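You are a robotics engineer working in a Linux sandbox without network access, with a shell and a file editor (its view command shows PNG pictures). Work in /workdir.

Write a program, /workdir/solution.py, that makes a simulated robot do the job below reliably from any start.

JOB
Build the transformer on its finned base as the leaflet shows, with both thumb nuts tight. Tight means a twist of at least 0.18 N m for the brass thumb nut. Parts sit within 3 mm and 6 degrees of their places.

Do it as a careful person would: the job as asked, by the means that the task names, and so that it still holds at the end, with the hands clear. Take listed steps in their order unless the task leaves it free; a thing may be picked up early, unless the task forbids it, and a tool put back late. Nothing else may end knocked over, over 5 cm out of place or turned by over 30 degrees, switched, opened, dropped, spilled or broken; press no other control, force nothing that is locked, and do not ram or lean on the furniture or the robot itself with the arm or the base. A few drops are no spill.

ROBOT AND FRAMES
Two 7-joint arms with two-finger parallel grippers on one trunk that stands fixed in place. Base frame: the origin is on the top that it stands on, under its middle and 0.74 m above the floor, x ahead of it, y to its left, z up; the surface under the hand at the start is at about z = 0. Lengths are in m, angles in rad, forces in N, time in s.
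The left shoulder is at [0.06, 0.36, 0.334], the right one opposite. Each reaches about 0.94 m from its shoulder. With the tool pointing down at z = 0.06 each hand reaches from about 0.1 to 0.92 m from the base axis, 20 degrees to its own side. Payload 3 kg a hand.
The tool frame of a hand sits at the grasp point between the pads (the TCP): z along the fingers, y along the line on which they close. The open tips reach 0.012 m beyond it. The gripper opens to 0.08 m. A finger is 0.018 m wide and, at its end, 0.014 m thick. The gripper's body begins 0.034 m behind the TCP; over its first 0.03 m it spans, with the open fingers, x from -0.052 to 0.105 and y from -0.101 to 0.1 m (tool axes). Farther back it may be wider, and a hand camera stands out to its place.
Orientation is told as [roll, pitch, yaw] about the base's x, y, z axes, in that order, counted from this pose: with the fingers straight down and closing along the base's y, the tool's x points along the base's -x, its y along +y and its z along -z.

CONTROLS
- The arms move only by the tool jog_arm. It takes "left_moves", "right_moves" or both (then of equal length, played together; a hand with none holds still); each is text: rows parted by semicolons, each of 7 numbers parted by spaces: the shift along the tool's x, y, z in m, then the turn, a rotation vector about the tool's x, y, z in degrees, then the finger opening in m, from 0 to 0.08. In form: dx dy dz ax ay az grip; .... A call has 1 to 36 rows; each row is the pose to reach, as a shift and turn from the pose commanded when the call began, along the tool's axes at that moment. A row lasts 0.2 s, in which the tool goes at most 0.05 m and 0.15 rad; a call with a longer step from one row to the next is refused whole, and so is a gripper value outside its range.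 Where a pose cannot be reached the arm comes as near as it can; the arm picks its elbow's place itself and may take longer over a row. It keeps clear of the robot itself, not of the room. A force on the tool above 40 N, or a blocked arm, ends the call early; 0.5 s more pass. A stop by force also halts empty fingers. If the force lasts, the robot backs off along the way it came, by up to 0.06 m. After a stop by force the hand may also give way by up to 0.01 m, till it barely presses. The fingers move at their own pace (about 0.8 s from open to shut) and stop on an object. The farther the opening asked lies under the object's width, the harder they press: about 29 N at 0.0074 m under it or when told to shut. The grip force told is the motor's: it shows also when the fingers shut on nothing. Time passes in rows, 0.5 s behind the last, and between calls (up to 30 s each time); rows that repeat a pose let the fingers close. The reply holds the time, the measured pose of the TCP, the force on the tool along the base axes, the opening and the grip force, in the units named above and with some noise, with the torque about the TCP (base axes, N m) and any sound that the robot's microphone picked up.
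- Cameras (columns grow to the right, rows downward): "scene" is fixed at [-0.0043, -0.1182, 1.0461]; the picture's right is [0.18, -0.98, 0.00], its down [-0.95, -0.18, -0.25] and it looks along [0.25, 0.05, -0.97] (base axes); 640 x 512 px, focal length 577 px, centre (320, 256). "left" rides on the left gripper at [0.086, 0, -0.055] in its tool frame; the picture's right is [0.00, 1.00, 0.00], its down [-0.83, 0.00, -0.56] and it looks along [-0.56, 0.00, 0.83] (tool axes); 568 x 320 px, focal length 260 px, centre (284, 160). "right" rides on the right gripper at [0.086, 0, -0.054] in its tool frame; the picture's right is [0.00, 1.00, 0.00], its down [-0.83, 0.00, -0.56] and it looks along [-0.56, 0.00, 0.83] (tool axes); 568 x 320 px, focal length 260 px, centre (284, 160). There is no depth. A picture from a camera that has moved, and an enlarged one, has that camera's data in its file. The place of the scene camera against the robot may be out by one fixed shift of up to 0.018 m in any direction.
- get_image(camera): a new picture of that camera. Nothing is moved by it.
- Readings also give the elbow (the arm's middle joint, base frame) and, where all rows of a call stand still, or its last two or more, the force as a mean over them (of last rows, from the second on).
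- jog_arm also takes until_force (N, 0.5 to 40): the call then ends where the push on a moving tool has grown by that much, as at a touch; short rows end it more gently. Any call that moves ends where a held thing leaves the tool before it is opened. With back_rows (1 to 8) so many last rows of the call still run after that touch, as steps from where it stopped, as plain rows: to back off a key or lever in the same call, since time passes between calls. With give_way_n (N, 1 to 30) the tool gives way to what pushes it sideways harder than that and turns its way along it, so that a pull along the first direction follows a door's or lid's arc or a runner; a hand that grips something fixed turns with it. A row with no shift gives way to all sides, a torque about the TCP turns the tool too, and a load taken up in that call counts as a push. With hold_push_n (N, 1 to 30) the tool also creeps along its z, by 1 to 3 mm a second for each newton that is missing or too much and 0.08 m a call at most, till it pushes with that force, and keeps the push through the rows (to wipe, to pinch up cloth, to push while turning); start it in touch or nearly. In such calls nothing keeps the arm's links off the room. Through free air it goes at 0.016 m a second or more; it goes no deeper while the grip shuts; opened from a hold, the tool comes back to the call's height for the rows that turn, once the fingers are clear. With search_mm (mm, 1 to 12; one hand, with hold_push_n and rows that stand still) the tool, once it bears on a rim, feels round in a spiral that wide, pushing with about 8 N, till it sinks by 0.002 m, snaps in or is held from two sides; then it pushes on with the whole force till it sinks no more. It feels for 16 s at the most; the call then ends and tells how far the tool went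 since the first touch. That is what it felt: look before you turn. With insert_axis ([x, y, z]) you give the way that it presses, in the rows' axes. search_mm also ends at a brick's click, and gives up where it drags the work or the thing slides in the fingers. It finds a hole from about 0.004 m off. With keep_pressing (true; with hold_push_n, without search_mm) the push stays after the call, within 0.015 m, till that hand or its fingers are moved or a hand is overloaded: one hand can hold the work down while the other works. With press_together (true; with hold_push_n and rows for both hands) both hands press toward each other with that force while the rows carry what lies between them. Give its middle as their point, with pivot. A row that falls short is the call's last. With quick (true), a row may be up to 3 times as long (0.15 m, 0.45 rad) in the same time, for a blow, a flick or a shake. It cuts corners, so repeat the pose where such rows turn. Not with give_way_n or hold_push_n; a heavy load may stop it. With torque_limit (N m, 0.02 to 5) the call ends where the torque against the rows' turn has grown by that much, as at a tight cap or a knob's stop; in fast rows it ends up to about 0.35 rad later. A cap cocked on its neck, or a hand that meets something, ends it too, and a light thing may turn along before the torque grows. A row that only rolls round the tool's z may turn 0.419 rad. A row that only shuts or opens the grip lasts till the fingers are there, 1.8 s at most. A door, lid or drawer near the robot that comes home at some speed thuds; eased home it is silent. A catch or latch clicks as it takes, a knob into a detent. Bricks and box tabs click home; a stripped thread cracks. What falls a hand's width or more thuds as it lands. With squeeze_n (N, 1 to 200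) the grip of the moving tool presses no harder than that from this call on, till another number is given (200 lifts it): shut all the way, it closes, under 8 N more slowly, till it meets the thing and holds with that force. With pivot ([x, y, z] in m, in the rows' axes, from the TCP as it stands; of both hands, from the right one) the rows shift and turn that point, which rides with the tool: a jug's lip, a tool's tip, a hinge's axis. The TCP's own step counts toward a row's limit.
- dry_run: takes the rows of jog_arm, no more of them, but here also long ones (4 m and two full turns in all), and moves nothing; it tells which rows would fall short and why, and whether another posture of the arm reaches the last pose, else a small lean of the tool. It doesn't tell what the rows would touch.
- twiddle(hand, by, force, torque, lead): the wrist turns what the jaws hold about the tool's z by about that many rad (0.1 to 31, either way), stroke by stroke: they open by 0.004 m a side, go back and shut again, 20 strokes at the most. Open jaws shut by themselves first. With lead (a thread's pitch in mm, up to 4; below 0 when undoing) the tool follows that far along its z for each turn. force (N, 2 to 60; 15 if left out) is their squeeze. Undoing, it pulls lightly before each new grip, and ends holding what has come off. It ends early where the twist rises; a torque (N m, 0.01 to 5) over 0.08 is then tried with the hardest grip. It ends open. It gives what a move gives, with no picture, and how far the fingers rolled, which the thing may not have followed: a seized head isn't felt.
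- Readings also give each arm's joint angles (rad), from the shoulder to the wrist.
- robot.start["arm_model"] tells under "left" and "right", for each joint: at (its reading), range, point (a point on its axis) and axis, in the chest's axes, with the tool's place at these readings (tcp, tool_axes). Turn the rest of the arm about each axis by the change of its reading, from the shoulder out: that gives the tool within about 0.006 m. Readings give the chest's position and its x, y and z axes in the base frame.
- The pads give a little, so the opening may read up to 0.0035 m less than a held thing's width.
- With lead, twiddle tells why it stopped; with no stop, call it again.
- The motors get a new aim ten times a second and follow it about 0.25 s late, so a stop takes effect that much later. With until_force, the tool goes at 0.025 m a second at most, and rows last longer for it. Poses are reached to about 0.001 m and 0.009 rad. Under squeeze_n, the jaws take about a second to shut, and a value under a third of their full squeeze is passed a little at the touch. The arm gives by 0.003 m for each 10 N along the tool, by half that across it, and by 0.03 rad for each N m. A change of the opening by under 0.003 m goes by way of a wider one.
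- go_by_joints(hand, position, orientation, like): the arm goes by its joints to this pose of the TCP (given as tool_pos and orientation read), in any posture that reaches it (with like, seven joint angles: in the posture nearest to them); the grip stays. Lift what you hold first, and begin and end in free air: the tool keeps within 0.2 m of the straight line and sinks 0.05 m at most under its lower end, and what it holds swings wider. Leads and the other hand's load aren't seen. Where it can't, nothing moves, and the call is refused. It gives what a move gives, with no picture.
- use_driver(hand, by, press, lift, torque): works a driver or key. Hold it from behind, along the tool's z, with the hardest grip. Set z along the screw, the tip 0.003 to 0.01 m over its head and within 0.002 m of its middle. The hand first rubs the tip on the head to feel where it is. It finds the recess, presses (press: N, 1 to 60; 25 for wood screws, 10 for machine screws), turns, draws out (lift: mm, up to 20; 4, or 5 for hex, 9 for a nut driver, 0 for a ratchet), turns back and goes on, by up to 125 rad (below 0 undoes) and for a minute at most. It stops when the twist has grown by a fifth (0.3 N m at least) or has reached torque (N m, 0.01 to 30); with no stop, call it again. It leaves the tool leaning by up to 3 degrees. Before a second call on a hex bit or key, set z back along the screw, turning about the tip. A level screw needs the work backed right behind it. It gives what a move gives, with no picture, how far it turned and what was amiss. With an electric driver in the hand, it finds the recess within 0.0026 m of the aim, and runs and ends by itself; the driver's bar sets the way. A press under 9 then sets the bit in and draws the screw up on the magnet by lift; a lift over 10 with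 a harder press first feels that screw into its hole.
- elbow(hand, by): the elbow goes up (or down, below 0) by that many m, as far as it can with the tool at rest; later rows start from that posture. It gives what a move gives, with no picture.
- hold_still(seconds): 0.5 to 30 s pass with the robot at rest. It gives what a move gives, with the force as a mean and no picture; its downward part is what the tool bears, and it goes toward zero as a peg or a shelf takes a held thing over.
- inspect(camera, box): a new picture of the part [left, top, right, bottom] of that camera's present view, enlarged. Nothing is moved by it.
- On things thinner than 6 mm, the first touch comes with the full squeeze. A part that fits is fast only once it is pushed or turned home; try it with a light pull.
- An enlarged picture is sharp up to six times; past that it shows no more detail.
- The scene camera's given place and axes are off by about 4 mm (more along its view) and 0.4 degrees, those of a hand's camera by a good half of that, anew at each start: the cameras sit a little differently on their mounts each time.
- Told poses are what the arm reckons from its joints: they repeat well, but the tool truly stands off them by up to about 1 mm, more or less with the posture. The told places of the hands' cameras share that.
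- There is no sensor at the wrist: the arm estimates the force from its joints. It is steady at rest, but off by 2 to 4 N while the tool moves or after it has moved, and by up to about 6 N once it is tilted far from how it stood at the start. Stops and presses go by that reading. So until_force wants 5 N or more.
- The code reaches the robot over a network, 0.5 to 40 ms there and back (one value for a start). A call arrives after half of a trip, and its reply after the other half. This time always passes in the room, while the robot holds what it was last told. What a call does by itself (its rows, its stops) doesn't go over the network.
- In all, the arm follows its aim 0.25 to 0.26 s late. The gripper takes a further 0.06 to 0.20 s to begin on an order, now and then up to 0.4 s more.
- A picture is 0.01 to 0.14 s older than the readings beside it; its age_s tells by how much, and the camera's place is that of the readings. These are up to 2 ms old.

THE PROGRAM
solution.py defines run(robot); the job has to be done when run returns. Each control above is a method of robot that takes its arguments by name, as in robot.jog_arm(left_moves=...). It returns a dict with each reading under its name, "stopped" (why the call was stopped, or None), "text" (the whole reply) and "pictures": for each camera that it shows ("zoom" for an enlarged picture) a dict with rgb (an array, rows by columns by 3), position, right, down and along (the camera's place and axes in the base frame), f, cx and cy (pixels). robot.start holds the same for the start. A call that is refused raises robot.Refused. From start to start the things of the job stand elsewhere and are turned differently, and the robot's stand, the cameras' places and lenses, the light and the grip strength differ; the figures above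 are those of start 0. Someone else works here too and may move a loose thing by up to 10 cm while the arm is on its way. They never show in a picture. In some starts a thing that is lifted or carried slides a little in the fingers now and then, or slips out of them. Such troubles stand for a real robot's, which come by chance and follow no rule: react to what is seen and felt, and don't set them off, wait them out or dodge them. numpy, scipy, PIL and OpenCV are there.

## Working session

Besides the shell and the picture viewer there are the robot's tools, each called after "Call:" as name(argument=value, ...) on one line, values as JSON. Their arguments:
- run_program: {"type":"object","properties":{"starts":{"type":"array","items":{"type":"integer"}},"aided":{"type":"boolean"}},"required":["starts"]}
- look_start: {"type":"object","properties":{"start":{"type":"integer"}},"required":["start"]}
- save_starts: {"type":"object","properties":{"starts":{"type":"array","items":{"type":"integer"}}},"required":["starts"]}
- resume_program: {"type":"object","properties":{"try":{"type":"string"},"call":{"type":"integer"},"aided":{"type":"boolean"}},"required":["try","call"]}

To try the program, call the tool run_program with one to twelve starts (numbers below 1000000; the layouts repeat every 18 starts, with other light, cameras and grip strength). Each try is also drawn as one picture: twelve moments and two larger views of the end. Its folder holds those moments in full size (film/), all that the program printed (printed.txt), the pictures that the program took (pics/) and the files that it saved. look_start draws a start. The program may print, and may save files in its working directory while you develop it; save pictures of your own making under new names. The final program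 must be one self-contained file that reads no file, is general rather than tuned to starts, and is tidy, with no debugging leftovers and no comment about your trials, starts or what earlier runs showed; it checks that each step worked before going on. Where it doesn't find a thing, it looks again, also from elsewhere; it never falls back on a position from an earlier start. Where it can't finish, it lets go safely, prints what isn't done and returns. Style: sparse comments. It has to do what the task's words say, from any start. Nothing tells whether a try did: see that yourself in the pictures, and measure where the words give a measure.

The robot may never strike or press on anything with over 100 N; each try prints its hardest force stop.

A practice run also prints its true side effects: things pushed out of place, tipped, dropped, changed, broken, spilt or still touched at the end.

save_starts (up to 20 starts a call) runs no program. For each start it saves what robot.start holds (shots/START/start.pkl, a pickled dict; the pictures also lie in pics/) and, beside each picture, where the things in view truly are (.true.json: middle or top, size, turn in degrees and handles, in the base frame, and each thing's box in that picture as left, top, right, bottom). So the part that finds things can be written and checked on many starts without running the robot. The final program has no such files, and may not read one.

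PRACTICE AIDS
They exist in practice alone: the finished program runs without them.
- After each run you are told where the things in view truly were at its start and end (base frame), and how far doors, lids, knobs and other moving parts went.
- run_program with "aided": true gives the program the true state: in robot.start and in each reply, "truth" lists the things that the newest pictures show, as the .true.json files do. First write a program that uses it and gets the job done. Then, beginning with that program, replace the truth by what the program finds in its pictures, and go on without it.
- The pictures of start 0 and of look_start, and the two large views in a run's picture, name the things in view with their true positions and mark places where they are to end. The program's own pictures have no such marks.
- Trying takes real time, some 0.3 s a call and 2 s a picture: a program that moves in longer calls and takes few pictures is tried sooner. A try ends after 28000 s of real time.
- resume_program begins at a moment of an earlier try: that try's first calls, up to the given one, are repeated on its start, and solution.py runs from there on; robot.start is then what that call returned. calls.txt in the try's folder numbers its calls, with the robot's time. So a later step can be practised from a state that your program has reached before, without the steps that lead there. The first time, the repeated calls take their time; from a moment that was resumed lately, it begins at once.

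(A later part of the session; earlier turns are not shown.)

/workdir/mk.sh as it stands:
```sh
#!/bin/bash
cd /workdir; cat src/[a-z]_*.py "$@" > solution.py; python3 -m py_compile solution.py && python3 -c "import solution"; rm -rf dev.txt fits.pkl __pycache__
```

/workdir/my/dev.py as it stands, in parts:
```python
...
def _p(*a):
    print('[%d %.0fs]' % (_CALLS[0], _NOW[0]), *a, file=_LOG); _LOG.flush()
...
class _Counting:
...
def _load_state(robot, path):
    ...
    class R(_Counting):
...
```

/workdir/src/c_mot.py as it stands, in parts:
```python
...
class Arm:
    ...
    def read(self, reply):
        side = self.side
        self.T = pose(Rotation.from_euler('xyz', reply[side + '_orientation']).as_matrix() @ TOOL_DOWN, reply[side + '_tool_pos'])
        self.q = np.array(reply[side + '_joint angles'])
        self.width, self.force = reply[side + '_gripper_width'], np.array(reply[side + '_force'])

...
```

```bash
cd /workdir; cut -c1-200 runs/029_start12/dev.txt | sed 's/^\[[0-9 s]*\]//'
```

```text
 back yaw -0.154 q7 0.880 w 40.0 ff 0.0 F [1.4 1.  0.4] M 0.14  
 shut yaw -0.154 q7 0.878 w 24.6 ff 44.8 F [2.1 4.5 0.6] M 0.12  base [358.  25.  55.] 96.0  nut [362. -22. 109.] -87.0  nut [353.  72. 110.] 103.0
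 turn yaw 3.122 q7 -1.866 w 24.6 ff 44.5 F [-0.9  3.1  0.5] M 0.12  base [357.  25.  55.] 95.0  nut [362. -22. 109.] 102.0  nut [353.  71. 110.] 103.0
 still yaw 3.122 q7 -1.866 w 24.6 ff 45.1 F [-1.5  4.6  1.8] M 0.13  
 open yaw 3.131 q7 -1.859 w 39.6 ff 0.1 F [0.2 1.1 0.3] M 0.12  
 back yaw -0.150 q7 0.878 w 39.6 ff 0.1 F [0.5 1.5 0.6] M 0.09  
 shut 10 yaw -0.150 q7 0.878 w 25.3 ff 13.4 F [0.4 1.6 0.5] M 0.18  base [357.  25.  55.] 95.0  nut [362. -22. 109.] 103.0  nut [353.  71. 110.] 103.0
 turn yaw -0.255 q7 0.782 w 25.3 ff 12.8 F [-0.8  2.5  2. ] M 0.1  
 turn yaw -0.357 q7 0.688 w 25.3 ff 13.0 F [-0.1  0.6  0.8] M 0.07  
 turn yaw -0.452 q7 0.599 w 25.3 ff 13.1 F [0.  1.  0.8] M 0.12  
 turn yaw -0.553 q7 0.508 w 25.3 ff 12.9 F [1.3 1.1 0.4] M -0.02  base [357.  25.  55.] 95.0  nut [362. -22. 109.] 80.0  nut [353.  71. 110.] 103.0
 turn yaw -0.655 q7 0.414 w 25.3 ff 12.9 F [-0.8  2.4 -0.4] M -0.02  
 turn yaw -0.754 q7 0.312 w 25.3 ff 13.1 F [1.  2.7 1.1] M 0.12  
 turn yaw -0.852 q7 0.223 w 25.5 ff 9.4 F [0.7 1.9 0.2] M 0.19  
 turn yaw -0.948 q7 0.138 w 25.7 ff 9.8 F [0.6 0.7 0.9] M 0.02  base [357.  25.  55.] 95.0  nut [362. -22. 109.] 63.0  nut [353.  71. 110.] 103.0
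 turn yaw -1.056 q7 0.033 w 25.7 ff 10.2 F [1.5 0.9 1.1] M 0.04  
 turn yaw -1.154 q7 -0.051 w 25.3 ff 8.8 F [1.1 1.2 0.8] M 0.13  
 turn yaw -1.251 q7 -0.152 w 25.1 ff 6.6 F [1.4 0.6 1.1] M 0.02  
 turn yaw -1.349 q7 -0.237 w 25.3 ff 9.0 F [ 0.1  2.  -0.1] M 0.15  base [357.  25.  55.] 95.0  nut [362. -22. 109.] 63.0
 turn yaw -1.452 q7 -0.333 w 25.7 ff 10.3 F [-0.7  1.   2. ] M 0.09  
 turn yaw -1.553 q7 -0.431 w 25.7 ff 10.4 F [-1.1 -0.1  2.1] M 0.28  
 still yaw -1.553 q7 -0.431 w 25.7 ff 10.0 F [-1.5 -0.1  2. ] M 0.33  base [357.  25.  55.] 95.0  nut [362. -22. 109.] 63.0
 open yaw -1.553 q7 -0.433 w 39.6 ff 0.0 F [0.  1.  0.5] M 0.22  
 mean 0.11833333333333333
 back yaw -0.756 q7 0.300 w 39.6 ff 0.1 F [0.9 1.6 1.7] M 0.09  
 shut 15 yaw -0.756 q7 0.304 w 25.1 ff 12.8 F [0.6 0.7 2.2] M 0.06  base [357.  25.  55.] 95.0  nut [362. -22. 109.] 63.0  nut [353.  71. 110.] 103.0
 turn yaw -0.852 q7 0.215 w 25.1 ff 12.8 F [-0.1  1.4  0.4] M 0.14  
 turn yaw -0.949 q7 0.129 w 25.3 ff 13.4 F [0.  1.7 0.4] M 0.16  
 turn yaw -1.052 q7 0.038 w 25.5 ff 14.9 F [-1.6  0.7  0.5] M 0.23  
 turn yaw -1.154 q7 -0.059 w 25.5 ff 15.6 F [-0.5  2.6  1.2] M 0.14  base [357.  25.  55.] 95.0  nut [362. -22. 109.] 53.0  nut [353.  71. 110.] 103.0
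 turn yaw -1.255 q7 -0.159 w 25.5 ff 15.1 F [-1.   0.5  1.6] M -0.04  
 turn yaw -1.356 q7 -0.253 w 25.3 ff 14.0 F [0.  2.7 0. ] M 0.05  
 turn yaw -1.452 q7 -0.337 w 25.1 ff 12.9 F [-0.2 -1.8  1.8] M 0.21  
 turn yaw -1.553 q7 -0.433 w 25.3 ff 14.7 F [-0.3  1.9  1.6] M 0.3  base [357.  25.  55.] 95.0  nut [362. -22. 109.] 53.0
 still yaw -1.555 q7 -0.435 w 25.3 ff 14.4 F [-0.2  1.5  1.4] M 0.25  base [357.  25.  55.] 95.0  nut [362. -22. 109.] 53.0
 open yaw -1.555 q7 -0.435 w 40.5 ff 0.0 F [0.1 1.7 1.2] M 0.18  
 mean 0.14833333333333332
 back yaw -0.754 q7 0.309 w 40.5 ff 0.1 F [-0.1  1.3  1.2] M 0.06  
 shut 20 yaw -0.754 q7 0.311 w 25.5 ff 17.1 F [0.7 1.8 1.3] M 0.06  base [357.  25.  55.] 95.0  nut [362. -22. 109.] 53.0  nut [353.  71. 110.] 103.0
 turn yaw -0.855 q7 0.218 w 25.1 ff 17.3 F [0.3 2.3 1.8] M 0.1  
 turn yaw -0.948 q7 0.133 w 24.9 ff 16.7 F [0.8 1.6 1.1] M 0.38  
 turn yaw -1.051 q7 0.031 w 25.3 ff 17.4 F [-0.3  0.9  0.9] M 0.22  
 turn yaw -1.152 q7 -0.056 w 25.5 ff 18.4 F [ 1.  -0.5  1.1] M 0.18  base [357.  25.  55.] 95.0  nut [362. -22. 109.] 49.0  nut [353.  71. 110.] 103.0
 turn yaw -1.249 q7 -0.155 w 25.5 ff 19.6 F [-0.6  0.8  0.1] M 0.1  
 turn yaw -1.353 q7 -0.250 w 25.3 ff 18.5 F [0.7 0.9 0.7] M 0.05  
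 turn yaw -1.450 q7 -0.318 w 25.1 ff 17.4 F [-1.   2.6  1.1] M 0.15  
 turn yaw -1.553 q7 -0.419 w 25.1 ff 17.1 F [-2.8  3.9  1.4] M 0.23  base [357.  25.  55.] 95.0  nut [362. -22. 109.] 49.0
 still yaw -1.553 q7 -0.419 w 25.1 ff 16.5 F [-2.7  3.9  1.2] M 0.23  base [357.  25.  55.] 95.0  nut [362. -22. 109.] 48.0
 open yaw -1.555 q7 -0.419 w 40.0 ff 0.0 F [0.6 2.  0.4] M 0.07  
 mean 0.155
 back yaw -0.756 q7 0.316 w 40.0 ff 0.0 F [0.9 1.6 0.6] M 0.12  
 shut 25 yaw -0.757 q7 0.316 w 25.5 ff 21.8 F [1.2 1.8 1.1] M 0.02  base [357.  25.  55.] 95.0  nut [362. -22. 109.] 48.0  nut [353.  71. 110.] 103.0
 turn yaw -0.855 q7 0.229 w 25.3 ff 26.3 F [0.5 0.7 0.2] M 0.07  
 turn yaw -0.953 q7 0.134 w 24.9 ff 24.4 F [0.5 1.  0.4] M 0.06  
 turn yaw -1.051 q7 0.045 w 24.9 ff 24.6 F [0.1 0.7 0. ] M 0.2  
 turn yaw -1.148 q7 -0.047 w 24.9 ff 24.3 F [-1.1  1.9  2. ] M 0.15  base [357.  25.  55.] 95.0  nut [362. -22. 109.] 41.0  nut [353.  71. 110.] 103.0
 turn yaw -1.249 q7 -0.138 w 25.1 ff 25.9 F [0.2 1.5 2.6] M 0.34  
 turn yaw -1.351 q7 -0.234 w 25.3 ff 27.2 F [-0.2  2.1  0.9] M 0.08  
 turn yaw -1.454 q7 -0.333 w 25.3 ff 27.0 F [-1.1  1.6  0.6] M 0.05  
 turn yaw -1.557 q7 -0.426 w 25.3 ff 26.0 F [0.7 1.4 1.9] M 0.06  base [357.  25.  55.] 95.0  nut [362. -22. 109.] 39.0
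 still yaw -1.557 q7 -0.426 w 25.3 ff 26.2 F [-0.2  2.   1.9] M -0.02  base [357.  25.  55.] 95.0  nut [362. -22. 109.] 39.0
 open yaw -1.557 q7 -0.426 w 40.3 ff 0.1 F [1.  0.8 2.1] M 0.05  
 mean 0.14666666666666664
 back yaw -0.754 q7 0.314 w 40.3 ff 0.0 F [0.5 0.4 1. ] M 0.09  
 shut 29 yaw -0.752 q7 0.318 w 25.3 ff 25.8 F [0.6 0.4 1.2] M 0.07  base [357.  25.  55.] 95.0  nut [362. -22. 109.] 39.0  nut [353.  71. 110.] 103.0
 turn yaw -0.850 q7 0.223 w 25.3 ff 27.1 F [-0.2  0.3  0.6] M 0.24  
 turn yaw -0.955 q7 0.131 w 25.3 ff 26.8 F [0.1 0.2 0.9] M 0.16  
 turn yaw -1.056 q7 0.031 w 25.1 ff 25.5 F [1.5 1.2 1. ] M -0.01  
 turn yaw -1.152 q7 -0.052 w 24.9 ff 24.2 F [-0.3  1.2 -0.2] M 0.07  base [357.  25.  55.] 95.0  nut [362. -22. 109.] 39.0  nut [353.  71. 110.] 103.0
 turn yaw -1.250 q7 -0.148 w 25.1 ff 24.7 F [0.2 1.7 3.4] M 0.38  
 turn yaw -1.349 q7 -0.234 w 25.3 ff 26.2 F [-0.3  1.4  3.5] M 0.19  
 turn yaw -1.454 q7 -0.337 w 25.3 ff 26.6 F [-0.3  2.7  2.1] M 0.31  
 turn yaw -1.557 q7 -0.426 w 25.3 ff 25.9 F [0.3 2.  0.9] M 0.15  base [357.  25.  55.] 95.0  nut [361. -22. 109.] 37.0
 still yaw -1.557 q7 -0.426 w 25.3 ff 27.0 F [0.5 2.  0. ] M 0.11  base [357.  25.  55.] 95.0  nut [361. -22. 109.] 37.0
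 open yaw -1.557 q7 -0.426 w 40.3 ff 0.1 F [0.5 1.9 0. ] M 0.18  
 mean 0.18166666666666664
 back yaw -0.756 q7 0.316 w 40.3 ff 0.1 F [1.5 1.9 0.4] M 0.07  
 shut 35 yaw -0.754 q7 0.318 w 25.1 ff 30.7 F [1.2 1.9 1. ] M 0.19  base [357.  25.  55.] 95.0  nut [361. -22. 109.] 37.0  nut [353.  71. 110.] 103.0
 turn yaw -0.854 q7 0.227 w 25.3 ff 31.8 F [-0.4  2.1  2.3] M 0.32  
 turn yaw -0.950 q7 0.131 w 25.3 ff 31.9 F [-0.7  1.4  1.8] M 0.34  
 turn yaw -1.056 q7 0.038 w 25.1 ff 31.1 F [-1.3  2.4  1.4] M 0.19  
 turn yaw -1.153 q7 -0.061 w 24.9 ff 29.8 F [0.  1.7 0.5] M 0.06  base [357.  25.  55.] 95.0  nut [361. -22. 109.] 37.0  nut [353.  71. 110.] 103.0
 turn yaw -1.247 q7 -0.145 w 24.9 ff 29.5 F [-0.2  0.3 -0.1] M 0.38  
 turn yaw -1.349 q7 -0.236 w 25.1 ff 30.5 F [0.1 0.9 0.1] M 0.18  
 turn yaw -1.449 q7 -0.330 w 25.3 ff 31.7 F [-0.1  0.3  1.8] M 0.18  
 turn yaw -1.550 q7 -0.428 w 25.3 ff 31.7 F [-0.6  1.1  0.8] M 0.13  base [357.  25.  55.] 95.0  nut [361. -22. 109.] 35.0
 still yaw -1.550 q7 -0.428 w 25.3 ff 31.9 F [-0.6  1.3  0.1] M 0.18  base [357.  25.  55.] 95.0  nut [361. -22. 109.] 35.0
 open yaw -1.559 q7 -0.436 w 40.3 ff 0.0 F [0.  1.1 0.7] M 0.12  
 mean 0.18666666666666668
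 back yaw -0.752 q7 0.309 w 40.3 ff 0.1 F [0.9 1.4 1.4] M 0.16  
```

```bash
cd /workdir && cat > my/p3.py <<'EOF'

def _truth(b, side='left'):
    r = b.cell.robot.get_image(camera=side)
    return ' '.join('%s %s %.1f' % (t['name'][-4:], np.round(np.array(t['centre']) * 1e3, 1), t['yaw']) for t in r.get('truth', []) if 'nut' in t['name'] or 'base' in t['name'])
def run(robot):
    b = _load_state(robot, '/workdir/runs/027_start12/state6.pkl')
    arm = b.cell.arms[0]; R = b.cell.robot
    _p([t for t in R.get_image(camera='left')['truth'] if 'nut' in t['name']])
    def step(a, g, dz=0, n=3, m=1, **k):
        r = R.jog_arm(left_moves='; '.join('0 0 %.5f 0 0 %.3f %.4f' % (dz * min(1, j / m), np.degrees(a) * min(1, j / m), g) for j in range(1, n + m)), **k); arm.read(r)
        return r
    def show(tag, r, t=False):
        _p(tag, 'yaw %.3f' % r['left_orientation'][2], 'q7 %.3f' % arm.q[6], 'w %.1f' % (arm.width * 1e3), 'ff', r['left_finger_force'], 'F', arm.force, 'M', r['left_wrist_torque'][2], r['stopped'] or '', _truth(b) if t else '')
    def series(tag, n, a, g):
        out = []
        for k in range(n):
            r = step(a, g, n=1); out.append((r['left_wrist_torque'][2], r['left_orientation'][2] + a * (k + 1), r['left_force'][2], r['left_gripper_width'] * 1e3))
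        out = np.array(out)
        _p(tag, 'M %.3f +- %.3f' % (out[5:, 0].mean(), out[5:, 0].std() / np.sqrt(n - 5)), 'lagged yaw %.4f +- %.4f' % (out[5:, 1].mean(), out[5:, 1].std() / np.sqrt(n - 5)), 'Fz %.2f' % out[5:, 2].mean(), _truth(b))
        _p(out[:, 0]); _p(out[:, 3])
    step(-2.2, .04, m=7); step(0, 0, n=1); step(3.0, 0, .0005, m=10); step(0, .04); step(-3.0, .04, m=10)
    step(0, 0, n=1); show('snug', step(1.1, 0, m=6), True); step(0, .04); step(-1.1, .04, m=4)
    for rep in range(2):
        series('free', 45, .012, .04); step(-.54, .04, m=3)
        step(0, 0, n=1); series('spin', 45, .012, 0); step(0, .04); step(-.54, .04, m=3)
    step(0, 0, n=1, squeeze_n=30); series('slip30', 45, .012, 0); step(0, .04); step(-.54, .04, m=3)
    series('free', 45, .012, .04)
EOF
./mk.sh my/dev.py my/p3.py
```

```text
(no output)
```

Call:
resume_program(try="027_start12", call=333, aided=true)

```text
start 12: the program ran to its end; ended at 855 s after 298 calls; force stops 0; side effects: none; picture: runs/030_start12/film.png
truly, at the start (base frame, m): transformer base middle [0.358, 0.022, 0.055], turned 97.0 degrees; ferrite core middle [0.252, -0.048, 0.016], turned -97.0 degrees; wound coil middle [0.299, 0.179, 0.009], turned -58.0 degrees; wound coil middle [0.244, 0.315, 0.014], turned -139.0 degrees; ferrite core middle [0.315, -0.182, 0.016], turned -116.0 degrees; clamp bar middle [0.303, -0.262, 0.005], turned -3.0 degrees; brass thumb nut middle [0.509, -0.195, 0.008], turned -13.0 degrees; brass thumb nut middle [0.356, -0.105, 0.008], turned -29.0 degrees; leaflet middle [0.568, 0.071, 0.133], turned -87.0 degrees
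truly, at the end (base frame, m): transformer base middle [0.36, 0.027, 0.055], turned 86.0 degrees; ferrite core middle [0.36, 0.027, 0.042], turned -94.0 degrees; wound coil middle [0.36, 0.027, 0.044], turned -94.0 degrees; wound coil middle [0.36, 0.026, 0.066], turned -94.0 degrees; ferrite core middle [0.36, 0.026, 0.075], turned -93.0 degrees; clamp bar middle [0.36, 0.026, 0.096], turned 87.0 degrees; brass thumb nut middle [0.357, -0.02, 0.109], turned 6.0 degrees; brass thumb nut middle [0.363, 0.074, 0.11], turned 94.0 degrees; leaflet middle [0.568, 0.071, 0.133], turned -87.0 degrees
```

```bash
cd /workdir; cut -c1-420 runs/030_start12/dev.txt | sed 's/^\[[0-9 s]*\]//'; cat > solution.py <<'EOF'
def run(robot):
    r = robot.jog_arm(left_moves='0 0 0 0 0 0 0', right_moves='0 0 0 0 0 0 0')
    r = robot.hold_still(seconds=1)
    print('GRIP', r['left_finger_force'], r['right_finger_force'], r['left_gripper_width'])
EOF
```

```text
 [{'name': 'brass thumb nut', 'centre': [0.362, -0.021, 0.109], 'size': [0.026, 0.026, 0.016], 'yaw': -88.0, 'tilt': 0, 'foot_top_z': [0.101, 0.117]}, {'name': 'brass thumb nut', 'centre': [0.352, 0.072, 0.11], 'size': [0.026, 0.026, 0.016], 'yaw': 103.0, 'tilt': 0, 'foot_top_z': [0.102, 0.118]}]
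 snug yaw -1.250 q7 -0.141 w 24.9 ff 44.7 F [-2.4 -1.3  0.1] M 0.47  base [356.  25.  55.] 95.0  nut [360. -22. 109.] 40.0  nut [352.  72. 110.] 102.0
 free M 0.108 +- 0.014 lagged yaw -0.1548 +- 0.0003 Fz 1.14 base [357.  25.  55.] 95.0  nut [360. -22. 109.] 40.0  nut [353.  72. 110.] 102.0
 [ 0.16 -0.01 -0.04 -0.12  0.05  0.26  0.23  0.18  0.    0.    0.04  0.2   0.11  0.06  0.01 -0.12  0.13  0.06  0.12  0.24  0.12  0.19  0.16  0.19  0.17 -0.02 -0.04  0.01  0.03 -0.03  0.08  0.12  0.11
  0.18  0.04  0.1   0.18  0.2   0.08  0.17  0.2   0.16  0.2   0.07  0.15]
 [39.8 39.8 39.8 39.8 39.8 39.8 39.8 39.8 39.8 39.8 39.8 39.8 39.8 39.8 39.8 39.8 39.8 39.8 39.8 39.8 39.8 39.8 39.8 39.8 39.8 39.8 39.8 39.8 39.8 39.8 39.8 39.8 39.8 39.8 39.8 39.8 39.8 39.8 39.8
 39.8 39.8 39.8 39.8 39.8 39.8]
 spin M 0.481 +- 0.014 lagged yaw -0.1446 +- 0.0004 Fz 0.96 base [358.  26.  55.] 91.0  nut [359. -21. 109.] 17.0  nut [358.  73. 110.] 98.0
 [0.49 0.49 0.49 0.46 0.49 0.57 0.57 0.5  0.45 0.52 0.54 0.69 0.54 0.51 0.56 0.44 0.52 0.49 0.51 0.6  0.51 0.64 0.56 0.52 0.48 0.58 0.64 0.46 0.34 0.35 0.33 0.3  0.46 0.49 0.48 0.39 0.38 0.38 0.44
 0.37 0.42 0.39 0.44 0.42 0.47]
 [24.6 24.6 24.6 24.6 24.6 24.6 24.6 24.6 24.6 24.6 24.6 24.6 24.9 24.6 24.6 24.9 24.9 24.9 24.9 24.9 24.9 24.9 24.9 24.9 24.9 24.9 24.9 24.9 24.9 24.9 24.9 24.9 24.9 24.9 25.1 25.1 25.1 25.1 25.1
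 25.1 25.1 25.1 25.1 25.1 25.1]
 free M 0.123 +- 0.013 lagged yaw -0.1586 +- 0.0003 Fz 1.00 base [358.  26.  55.] 91.0  nut [359. -21. 109.] 17.0  nut [358.  73. 110.] 98.0
 [ 0.12  0.23  0.11  0.17  0.15  0.19  0.11  0.    0.15  0.31  0.1   0.15  0.06  0.08  0.06  0.19  0.19  0.06  0.01  0.05  0.12  0.25  0.2   0.24  0.12  0.08  0.27  0.06  0.08  0.14  0.16  0.1   0.14
  0.22  0.15  0.19  0.04 -0.07  0.06  0.07  0.16  0.    0.1   0.2   0.13]
 [40. 40. 40. 40. 40. 40. 40. 40. 40. 40. 40. 40. 40. 40. 40. 40. 40. 40. 40. 40. 40. 40. 40. 40. 40. 40. 40. 40. 40. 40. 40. 40. 40. 40. 40. 40. 40. 40. 40. 40. 40. 40. 40. 40. 40.]
 spin M 0.270 +- 0.024 lagged yaw -0.1534 +- 0.0007 Fz 0.81 base [359.  28.  55.] 88.0  nut [358. -19. 109.] 9.0  nut [361.  75. 110.] 95.0
 [0.29 0.28 0.36 0.34 0.49 0.33 0.47 0.31 0.23 0.33 0.13 0.09 0.28 0.1  0.13 0.23 0.13 0.19 0.19 0.23 0.07 0.14 0.07 0.11 0.16 0.07 0.08 0.21 0.25 0.32 0.24 0.21 0.18 0.24 0.4  0.36 0.43 0.53 0.59
 0.61 0.41 0.41 0.43 0.56 0.36]
 [25.1 25.1 25.1 25.1 25.3 25.3 25.3 25.3 25.3 25.3 25.3 25.3 25.1 25.1 25.1 25.1 25.1 25.1 25.1 25.1 24.9 24.9 24.9 24.9 24.6 24.6 24.6 24.6 24.6 24.6 24.6 24.6 24.6 24.6 24.6 24.6 24.6 24.6 24.6
 24.6 24.6 24.6 24.6 24.6 24.6]
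 slip30 M 0.207 +- 0.022 lagged yaw -0.1578 +- 0.0006 Fz 1.43 base [360.  27.  55.] 86.0  nut [357. -20. 109.] 6.0  nut [363.  74. 110.] 94.0
 [ 0.15  0.25  0.24  0.27  0.33  0.03  0.27  0.28  0.48  0.38  0.2   0.22  0.34  0.27  0.25  0.33  0.3   0.38  0.22  0.25  0.3   0.15  0.05  0.17  0.19  0.31  0.32  0.18  0.11  0.16  0.17  0.11  0.37
  0.34  0.15  0.15 -0.01 -0.13 -0.03  0.   -0.1   0.1   0.24  0.32  0.46]
 [24.9 24.9 25.1 25.1 25.1 25.1 25.1 25.1 25.1 25.3 25.3 25.3 25.3 25.3 25.3 25.3 25.3 25.3 25.3 25.3 25.3 25.3 25.3 25.3 25.3 25.3 25.3 25.3 25.3 25.3 25.3 25.3 25.3 25.1 25.1 25.1 25.1 24.9 24.9
 24.9 24.9 24.9 24.9 24.9 24.9]
 free M 0.064 +- 0.014 lagged yaw -0.1644 +- 0.0003 Fz 0.64 base [360.  27.  55.] 86.0  nut [357. -20. 109.] 6.0  nut [363.  74. 110.] 94.0
 [ 0.02  0.16  0.01  0.1  -0.07  0.12  0.13  0.01  0.19  0.09  0.18  0.05  0.16 -0.07  0.07  0.2   0.17 -0.09  0.05  0.17  0.12  0.15  0.   -0.02 -0.1  -0.04  0.09  0.14  0.08  0.07 -0.13  0.05  0.17
  0.06 -0.01  0.11  0.12  0.03  0.21  0.04 -0.07 -0.04 -0.05  0.06  0.09]
 [39.8 39.8 39.8 39.8 39.8 39.8 39.8 39.8 39.8 39.8 39.8 39.8 39.8 39.8 39.8 39.8 39.8 39.8 39.8 39.8 39.8 39.8 39.8 39.8 39.8 39.8 39.8 39.8 39.8 39.8 39.8 39.8 39.8 39.8 39.8 39.8 39.8 39.8 39.8
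 39.8 39.8 39.8 39.8 39.8 39.8]
```

Call:
run_program(starts=[0,1,2,3,4,5,6,7], aided=true)

```text
start 0: the program ran to its end; ended at 3 s after 2 calls; force stops 0; side effects: none; picture: runs/031_start0/film.png
truly, at the start (base frame, m): transformer base middle [0.261, -0.126, 0.055], turned 179.0 degrees; ferrite core middle [0.247, 0.163, 0.016], turned 107.0 degrees; wound coil middle [0.262, 0.293, 0.009], turned -40.0 degrees; wound coil middle [0.245, -0.03, 0.014], turned -80.0 degrees; ferrite core middle [0.315, -0.271, 0.016], turned -103.0 degrees; clamp bar middle [0.217, -0.516, 0.005], turned 156.0 degrees; brass thumb nut middle [0.324, -0.415, 0.008], turned 144.0 degrees; brass thumb nut middle [0.104, -0.094, 0.008], turned 56.0 degrees; leaflet middle [0.515, -0.03, 0.133], turned -86.0 degrees
truly, at the end (base frame, m): transformer base middle [0.261, -0.126, 0.055], turned 179.0 degrees; ferrite core middle [0.247, 0.163, 0.016], turned 107.0 degrees; wound coil middle [0.262, 0.293, 0.009], turned -40.0 degrees; wound coil middle [0.245, -0.03, 0.014], turned -80.0 degrees; ferrite core middle [0.315, -0.271, 0.016], turned -103.0 degrees; clamp bar middle [0.217, -0.516, 0.005], turned 156.0 degrees; brass thumb nut middle [0.324, -0.415, 0.008], turned 144.0 degrees; brass thumb nut middle [0.104, -0.094, 0.008], turned 56.0 degrees; leaflet middle [0.515, -0.03, 0.133], turned -86.0 degrees
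GRIP 21.9 21.6 0.0

start 1: the program ran to its end; ended at 3 s after 2 calls; force stops 0; side effects: none; picture: runs/031_start1/film.png
truly, at the start (base frame, m): 
truly, at the end (base frame, m): 
GRIP 31.8 29.7 0.0

start 2: the program ran to its end; ended at 3 s after 2 calls; force stops 0; side effects: none; picture: runs/031_start2/film.png
truly, at the start (base frame, m): 
truly, at the end (base frame, m): 
GRIP 17.9 15.3 0.0

start 3: the program ran to its end; ended at 3 s after 2 calls; force stops 0; side effects: none; picture: runs/031_start3/film.png
truly, at the start (base frame, m): transformer base middle [0.205, 0.1, 0.055], turned 104.0 degrees; ferrite core middle [0.2, 0.409, 0.016], turned -96.0 degrees; wound coil middle [0.131, 0.256, 0.009], turned 167.0 degrees; wound coil middle [0.278, 0.235, 0.014], turned 46.0 degrees; ferrite core middle [0.215, -0.165, 0.016], turned -88.0 degrees; clamp bar middle [0.336, 0.015, 0.005], turned -86.0 degrees; brass thumb nut middle [0.338, -0.203, 0.008], turned -174.0 degrees; brass thumb nut middle [0.003, -0.167, 0.008], turned 66.0 degrees; leaflet middle [0.487, 0.021, 0.133], turned -84.0 degrees
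truly, at the end (base frame, m): transformer base middle [0.205, 0.1, 0.055], turned 104.0 degrees; ferrite core middle [0.2, 0.409, 0.016], turned -96.0 degrees; wound coil middle [0.131, 0.256, 0.009], turned 167.0 degrees; wound coil middle [0.278, 0.235, 0.014], turned 46.0 degrees; ferrite core middle [0.215, -0.165, 0.016], turned -88.0 degrees; clamp bar middle [0.336, 0.015, 0.005], turned -86.0 degrees; brass thumb nut middle [0.338, -0.203, 0.008], turned -174.0 degrees; brass thumb nut middle [0.003, -0.167, 0.008], turned 66.0 degrees; leaflet middle [0.487, 0.021, 0.133], turned -84.0 degrees
GRIP 16.0 16.5 0.0

start 4: the program ran to its end; ended at 3 s after 2 calls; force stops 0; side effects: none; picture: runs/031_start4/film.png
truly, at the start (base frame, m): transformer base middle [0.254, -0.136, 0.055], turned 161.0 degrees; ferrite core middle [0.412, 0.022, 0.016], turned 9.0 degrees; wound coil middle [0.21, 0.054, 0.009], turned -94.0 degrees; wound coil middle [0.311, 0.28, 0.014], turned -123.0 degrees; ferrite core middle [0.408, -0.134, 0.016], turned -78.0 degrees; clamp bar middle [0.488, -0.27, 0.005], turned -31.0 degrees; brass thumb nut middle [0.318, -0.366, 0.008], turned -19.0 degrees; brass thumb nut middle [0.409, -0.034, 0.008], turned -120.0 degrees; leaflet middle [0.589, 0.024, 0.133], turned -85.0 degrees
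truly, at the end (base frame, m): transformer base middle [0.254, -0.136, 0.055], turned 161.0 degrees; ferrite core middle [0.412, 0.022, 0.016], turned 9.0 degrees; wound coil middle [0.21, 0.054, 0.009], turned -94.0 degrees; wound coil middle [0.311, 0.28, 0.014], turned -123.0 degrees; ferrite core middle [0.408, -0.134, 0.016], turned -78.0 degrees; clamp bar middle [0.488, -0.27, 0.005], turned -31.0 degrees; brass thumb nut middle [0.318, -0.366, 0.008], turned -19.0 degrees; brass thumb nut middle [0.409, -0.034, 0.008], turned -120.0 degrees; leaflet middle [0.589, 0.024, 0.133], turned -85.0 degrees
GRIP 20.0 31.0 0.0

start 5: the program ran to its end; ended at 3 s after 2 calls; force stops 0; side effects: none; picture: runs/031_start5/film.png
truly, at the start (base frame, m): 
truly, at the end (base frame, m): 
GRIP 22.0 19.9 0.0

start 6: the program ran to its end; ended at 3 s after 2 calls; force stops 0; side effects: none; picture: runs/031_start6/film.png
truly, at the start (base frame, m): transformer base middle [0.259, 0.139, 0.055], turned -84.0 degrees; ferrite core middle [0.349, -0.004, 0.016], turned 116.0 degrees; wound coil middle [0.148, 0.137, 0.009], turned 117.0 degrees; wound coil middle [0.126, 0.231, 0.014], turned -68.0 degrees; ferrite core middle [0.307, -0.179, 0.016], turned -90.0 degrees; clamp bar middle [0.137, -0.158, 0.005], turned 87.0 degrees; brass thumb nut middle [0.262, -0.013, 0.008], turned 81.0 degrees; brass thumb nut middle [0.379, -0.263, 0.008], turned 130.0 degrees; leaflet middle [0.508, 0.027, 0.133], turned -89.0 degrees
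truly, at the end (base frame, m): transformer base middle [0.259, 0.139, 0.055], turned -84.0 degrees; ferrite core middle [0.349, -0.004, 0.016], turned 116.0 degrees; wound coil middle [0.148, 0.137, 0.009], turned 117.0 degrees; wound coil middle [0.126, 0.231, 0.014], turned -68.0 degrees; ferrite core middle [0.307, -0.179, 0.016], turned -90.0 degrees; clamp bar middle [0.137, -0.158, 0.005], turned 87.0 degrees; brass thumb nut middle [0.262, -0.013, 0.008], turned 81.0 degrees; brass thumb nut middle [0.379, -0.263, 0.008], turned 130.0 degrees; leaflet middle [0.508, 0.027, 0.133], turned -89.0 degrees
GRIP 29.5 30.9 0.0

start 7: the program ran to its end; ended at 3 s after 2 calls; force stops 0; side effects: none; picture: runs/031_start7/film.png
truly, at the start (base frame, m): transformer base middle [0.192, 0.068, 0.055], turned -160.0 degrees; ferrite core middle [0.227, -0.058, 0.016], turned 4.0 degrees; wound coil middle [0.222, 0.236, 0.009], turned 144.0 degrees; wound coil middle [0.006, 0.099, 0.014], turned -123.0 degrees; ferrite core middle [0.141, -0.087, 0.016], turned -106.0 degrees; clamp bar middle [0.051, -0.164, 0.005], turned 103.0 degrees; brass thumb nut middle [0.425, -0.212, 0.008], turned -67.0 degrees; brass thumb nut middle [0.297, -0.455, 0.008], turned -110.0 degrees; leaflet middle [0.46, 0.043, 0.133], turned -97.0 degrees
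truly, at the end (base frame, m): transformer base middle [0.192, 0.068, 0.055], turned -160.0 degrees; ferrite core middle [0.227, -0.058, 0.016], turned 4.0 degrees; wound coil middle [0.222, 0.236, 0.009], turned 144.0 degrees; wound coil middle [0.006, 0.099, 0.014], turned -123.0 degrees; ferrite core middle [0.141, -0.087, 0.016], turned -106.0 degrees; clamp bar middle [0.051, -0.164, 0.005], turned 103.0 degrees; brass thumb nut middle [0.425, -0.212, 0.008], turned -67.0 degrees; brass thumb nut middle [0.297, -0.455, 0.008], turned -110.0 degrees; leaflet middle [0.46, 0.043, 0.133], turned -97.0 degrees
GRIP 17.3 17.7 0.0
```

```bash
cd /workdir && cat my/replay.py; cat my/t9.py; grep -n "!!" -B8 runs/027_start4/dev.txt | cut -c1-230 | tail -60
```

```text
import pickle,sys,json,time,glob,os
exec(''.join(open('/workdir/src/'+f).read() for f in sorted(os.listdir('/workdir/src'))))
sys.path.insert(0,'/workdir/my'); from mont import mont
np.set_printoptions(precision=2,suppress=True,linewidth=220)
SH={s.name:s for s in STOCK}
def show(T): return '[%.2f %.2f %.2f|%.2f %.2f %.2f]' % (*T[:3, 3] * 1e3, *np.degrees(Rotation.from_matrix(T[:3, :3]).as_euler('xyz')))
def load(run):
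    d=sorted(glob.glob('/workdir/runs/%s*'%run))[-1]; out={}
    f=open(d+'/fits.pkl','rb')
    while True:
        try: e=pickle.load(f)
        except EOFError: break
        e['dir']=d; out[e['n']]=e
    return out
def views(e):
    V=[]
    for call,f,c,holder,camera,screens in e['views']:
        v=View(dict(rgb=cv2.imdecode(call,1),f=f,cx=c[0]+.5,cy=c[1]+.5),holder,inv(holder)@camera,screens); V.append(v)
    return V
exec(open('/workdir/my/replay.py').read())
F=load('026'); ims=[]
for n,pts in ((28,[(STUD_X,0,.104),(-STUD_X,0,.104),(.069,.044,.026),(.069,-.044,.026)]),(21,[(STUD_X,0,.104),(-STUD_X,0,.104),(.069,.044,.026),(-.069,-.044,.026)])):
    e=F[n]; v=views(e)[0]; T=e['r'][0]
    for p in pts:
        c=v.project(apply(T,p)); k=8
        M=np.c_[np.eye(2)*k, 240-c*k]
        im=cv2.warpAffine(v.rgb[:,:,::-1],M,(480,480),flags=cv2.INTER_CUBIC)
        if p[2]>.1:
            a=np.linspace(0,2*PI,24)
            for z in (.101,.109):
                for u in (v.project(apply(T,np.c_[p[0]+.003*np.cos(a),.003*np.sin(a),a*0+z]))-c)*k+240: cv2.circle(im,tuple(u.astype(int)),1,(0,255,0),-1)
        else:
            for u in (v.edges(BASE,T)[1]-c)*k+240: cv2.circle(im,tuple(u.astype(int)),2,(0,0,255),-1)
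        cv2.putText(im,'%.1f px/mm'%(v.pixels_per_m(apply(T,p))*k/1e3),(4,16),0,.6,(0,255,255),1)
        ims.append(im)
cv2.imwrite('my/a.png',np.vstack([np.hstack(ims[:4]),np.hstack(ims[4:])]))
19-[36 44s] >> plan lower core
20-[36 44s] << plan ('left', '[412.5 24.1 0.0|-0.0 -0.0 9.7]', 'tool', '[410.5 23.8 32.0|-0.0 -12.0 9.7]', 0.14, 3.22, None) cpu 0.1
21-[36 44s] >> pick 
22-[42 54s]   recognise#13 core [413.  24.  16.] [411.6 22.1 0.7|-0.0 -0.1 9.5]
23-[42 54s]   fit#14 refit core share 0.95 n 195 d [-1.2 -1.9 0.7|-0.0 -0.1 -0.2] 
24-[43 57s] left jog_arm move<pick  p [403.2  20.7  66.7] err [0.8 0.2 -0.2|0.2 -0.0 0.1] w 51.0 F [ 0.7 -2.1  0. ]  
25-[44 57s]   fit#15 refit core share 0.23 n 151 d [-3.0 -0.2 -0.8|0.0 0.0 2.8] 
26-[46 57s]   recognise#16 core [396.  65.  30.] None
27:[46 57s] !! pick the core is not where it was
--
106-[115 133s]   fit#46 refit blue coil share 0.76 n 229 d [-1.7 -1.4 0.7|-0.0 0.0 -0.2] 
107-[116 135s] left jog_arm move<pick  p [310.8 280.1  58.6] err [0.1 -0.1 -0.1|-0.0 0.2 0.1] w 76.0 F [ 0.8 -1.9  0.1]  
108-[117 135s]   fit#47 refit blue coil share 0.84 n 215 d [-0.4 -0.1 -0.2|-0.1 0.2 0.0] 
109-[118 136s] left jog_arm move<pick  p [310.8 279.6  41.3] err [0.2 -0.3 -0.3|-0.1 0.3 0.1] w 76.0 F [ 0.8 -1.1  0.3]  
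110-[119 138s] left jog_arm pick<g {'until_force': 8} p [310.5 280.   24.2] err [-0.1 0.1 0.6|0.1 -0.1 -0.3] w 76.0 F [-0.1 -1.8  0.1]  
111-[120 139s] left jog_arm set_grip<grab  p [310.6 280.   24.3] err [0.1 0.0 0.1|0.1 0.1 0.0] w 52.1 F [-0.2 -1.2  0.2]  
112-[121 141s] left jog_arm move<pick  p [310.  279.5  83.6] err [-0.6 -0.3 -0.7|0.1 -0.2 -0.1] w 0.0 F [ 0.3 -1.5  0.2] stopped in row 4 (left hand): the held thing left the tool; the commanded pose is now the measured one 
113-[121 141s] TEXT time: 140.8 | left joints allow a turn about the tool's z of: [4.538, -2.094] | stopped in row 4 (left hand): the held thing left the tool; the commanded pose is now the measured one
114:[121 141s] !! pick the left arm was stopped: stopped in row 4 (left hand): the held thing left the tool; the commanded pose is now the measured one
--
357-[300 459s]   fit#131 refit nut share 0.93 n 97 d [0.6 1.7 -0.6|-0.0 0.0 0.0] 
358-[301 461s] left jog_arm move<pick  p [ 317.  -365.8   49.2] err [-0.8 0.0 -0.2|-0.0 -0.0 0.2] w 50.0 F [ 1.  -2.7  0.8]  
359-[302 461s]   fit#132 refit nut share 0.98 n 89 d [-0.1 0.0 0.8|0.0 -0.0 0.0] 
360-[303 462s] left jog_arm move<pick  p [ 318.9 -366.4   33.2] err [1.0 -0.5 0.0|-0.1 0.1 0.2] w 50.0 F [ 0.1 -1.4  0.5]  
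361-[304 464s] left jog_arm pick<g {'until_force': 8} p [ 317.9 -365.8   14.8] err [-0.0 0.1 -0.4|0.0 0.0 -0.3] w 50.0 F [ 1.  -1.1  0.5]  
362-[305 466s] left jog_arm set_grip<grab  p [ 318.  -365.7   14.8] err [0.1 0.1 0.0|0.0 0.0 0.0] w 25.2 F [ 1.5 -1.2 -0.5]  
363-[306 468s] left jog_arm move<pick  p [ 317.5 -365.7  114.9] err [-0.5 0.0 -39.9|0.0 0.0 0.0] w 25.2 F [ 0.  -2.1 -0.7]  SHORT
364-[307 469s] left jog_arm move<pick  p [ 317.7 -365.6  115.1] err [-0.3 0.1 -39.7|0.0 0.0 0.0] w 25.2 F [-0.3 -2.3  0. ]  SHORT
365:[307 469s] !! pick the left arm fell short
--
817-[565 1328s]   fit#266 locate nut share 0.94 n 97 d [1.8 -0.0 1.1|-0.1 -0.1 0.0] 
818-[565 1328s] NUT [1.8 -0.0 0.1|-0.1 -0.1 0.0] -5.300000000000001 0.0 59.822999999999986
819-[566 1329s] left jog_arm move<screw  p [248.9 -73.3 115.4] err [0.0 -0.2 -0.6|0.2 0.2 -0.6] w 40.5 F [ 0.7 -1.7 -0.9]  
820-[567 1339s] left twiddle tighten<run {'by': 2.6, 'force': 15, 'torque': 0.28, 'lead': 1.0} p [250.8 -70.4 116.8]  w 40.5 F [0.4 0.  0. ]  
821-[567 1339s] REPLY {'stopped': None, 'time': 1339.3, 'fingers rolled': 2.601, 'strokes': 2} [0.03, 0.04, -0.21]
822-[568 1341s] left jog_arm g<tighten  p [250.9 -70.6 116.3] err [2.0 2.5 0.3|0.2 0.1 0.1] w 40.5 F [ 0.9 -1.3  0.2]  
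823-[569 1341s]   fit#267 refit base share 0.66 n 240 d [-1.2 1.6 -2.9|0.0 -0.2 -2.0] 
824-[569 1341s]   fit#268 locate nut share 0.19 n 93 d [0.6 0.4 0.4|0.0 0.2 0.0] 
825:[569 1341s] !! screw the nut is not on its stud
```

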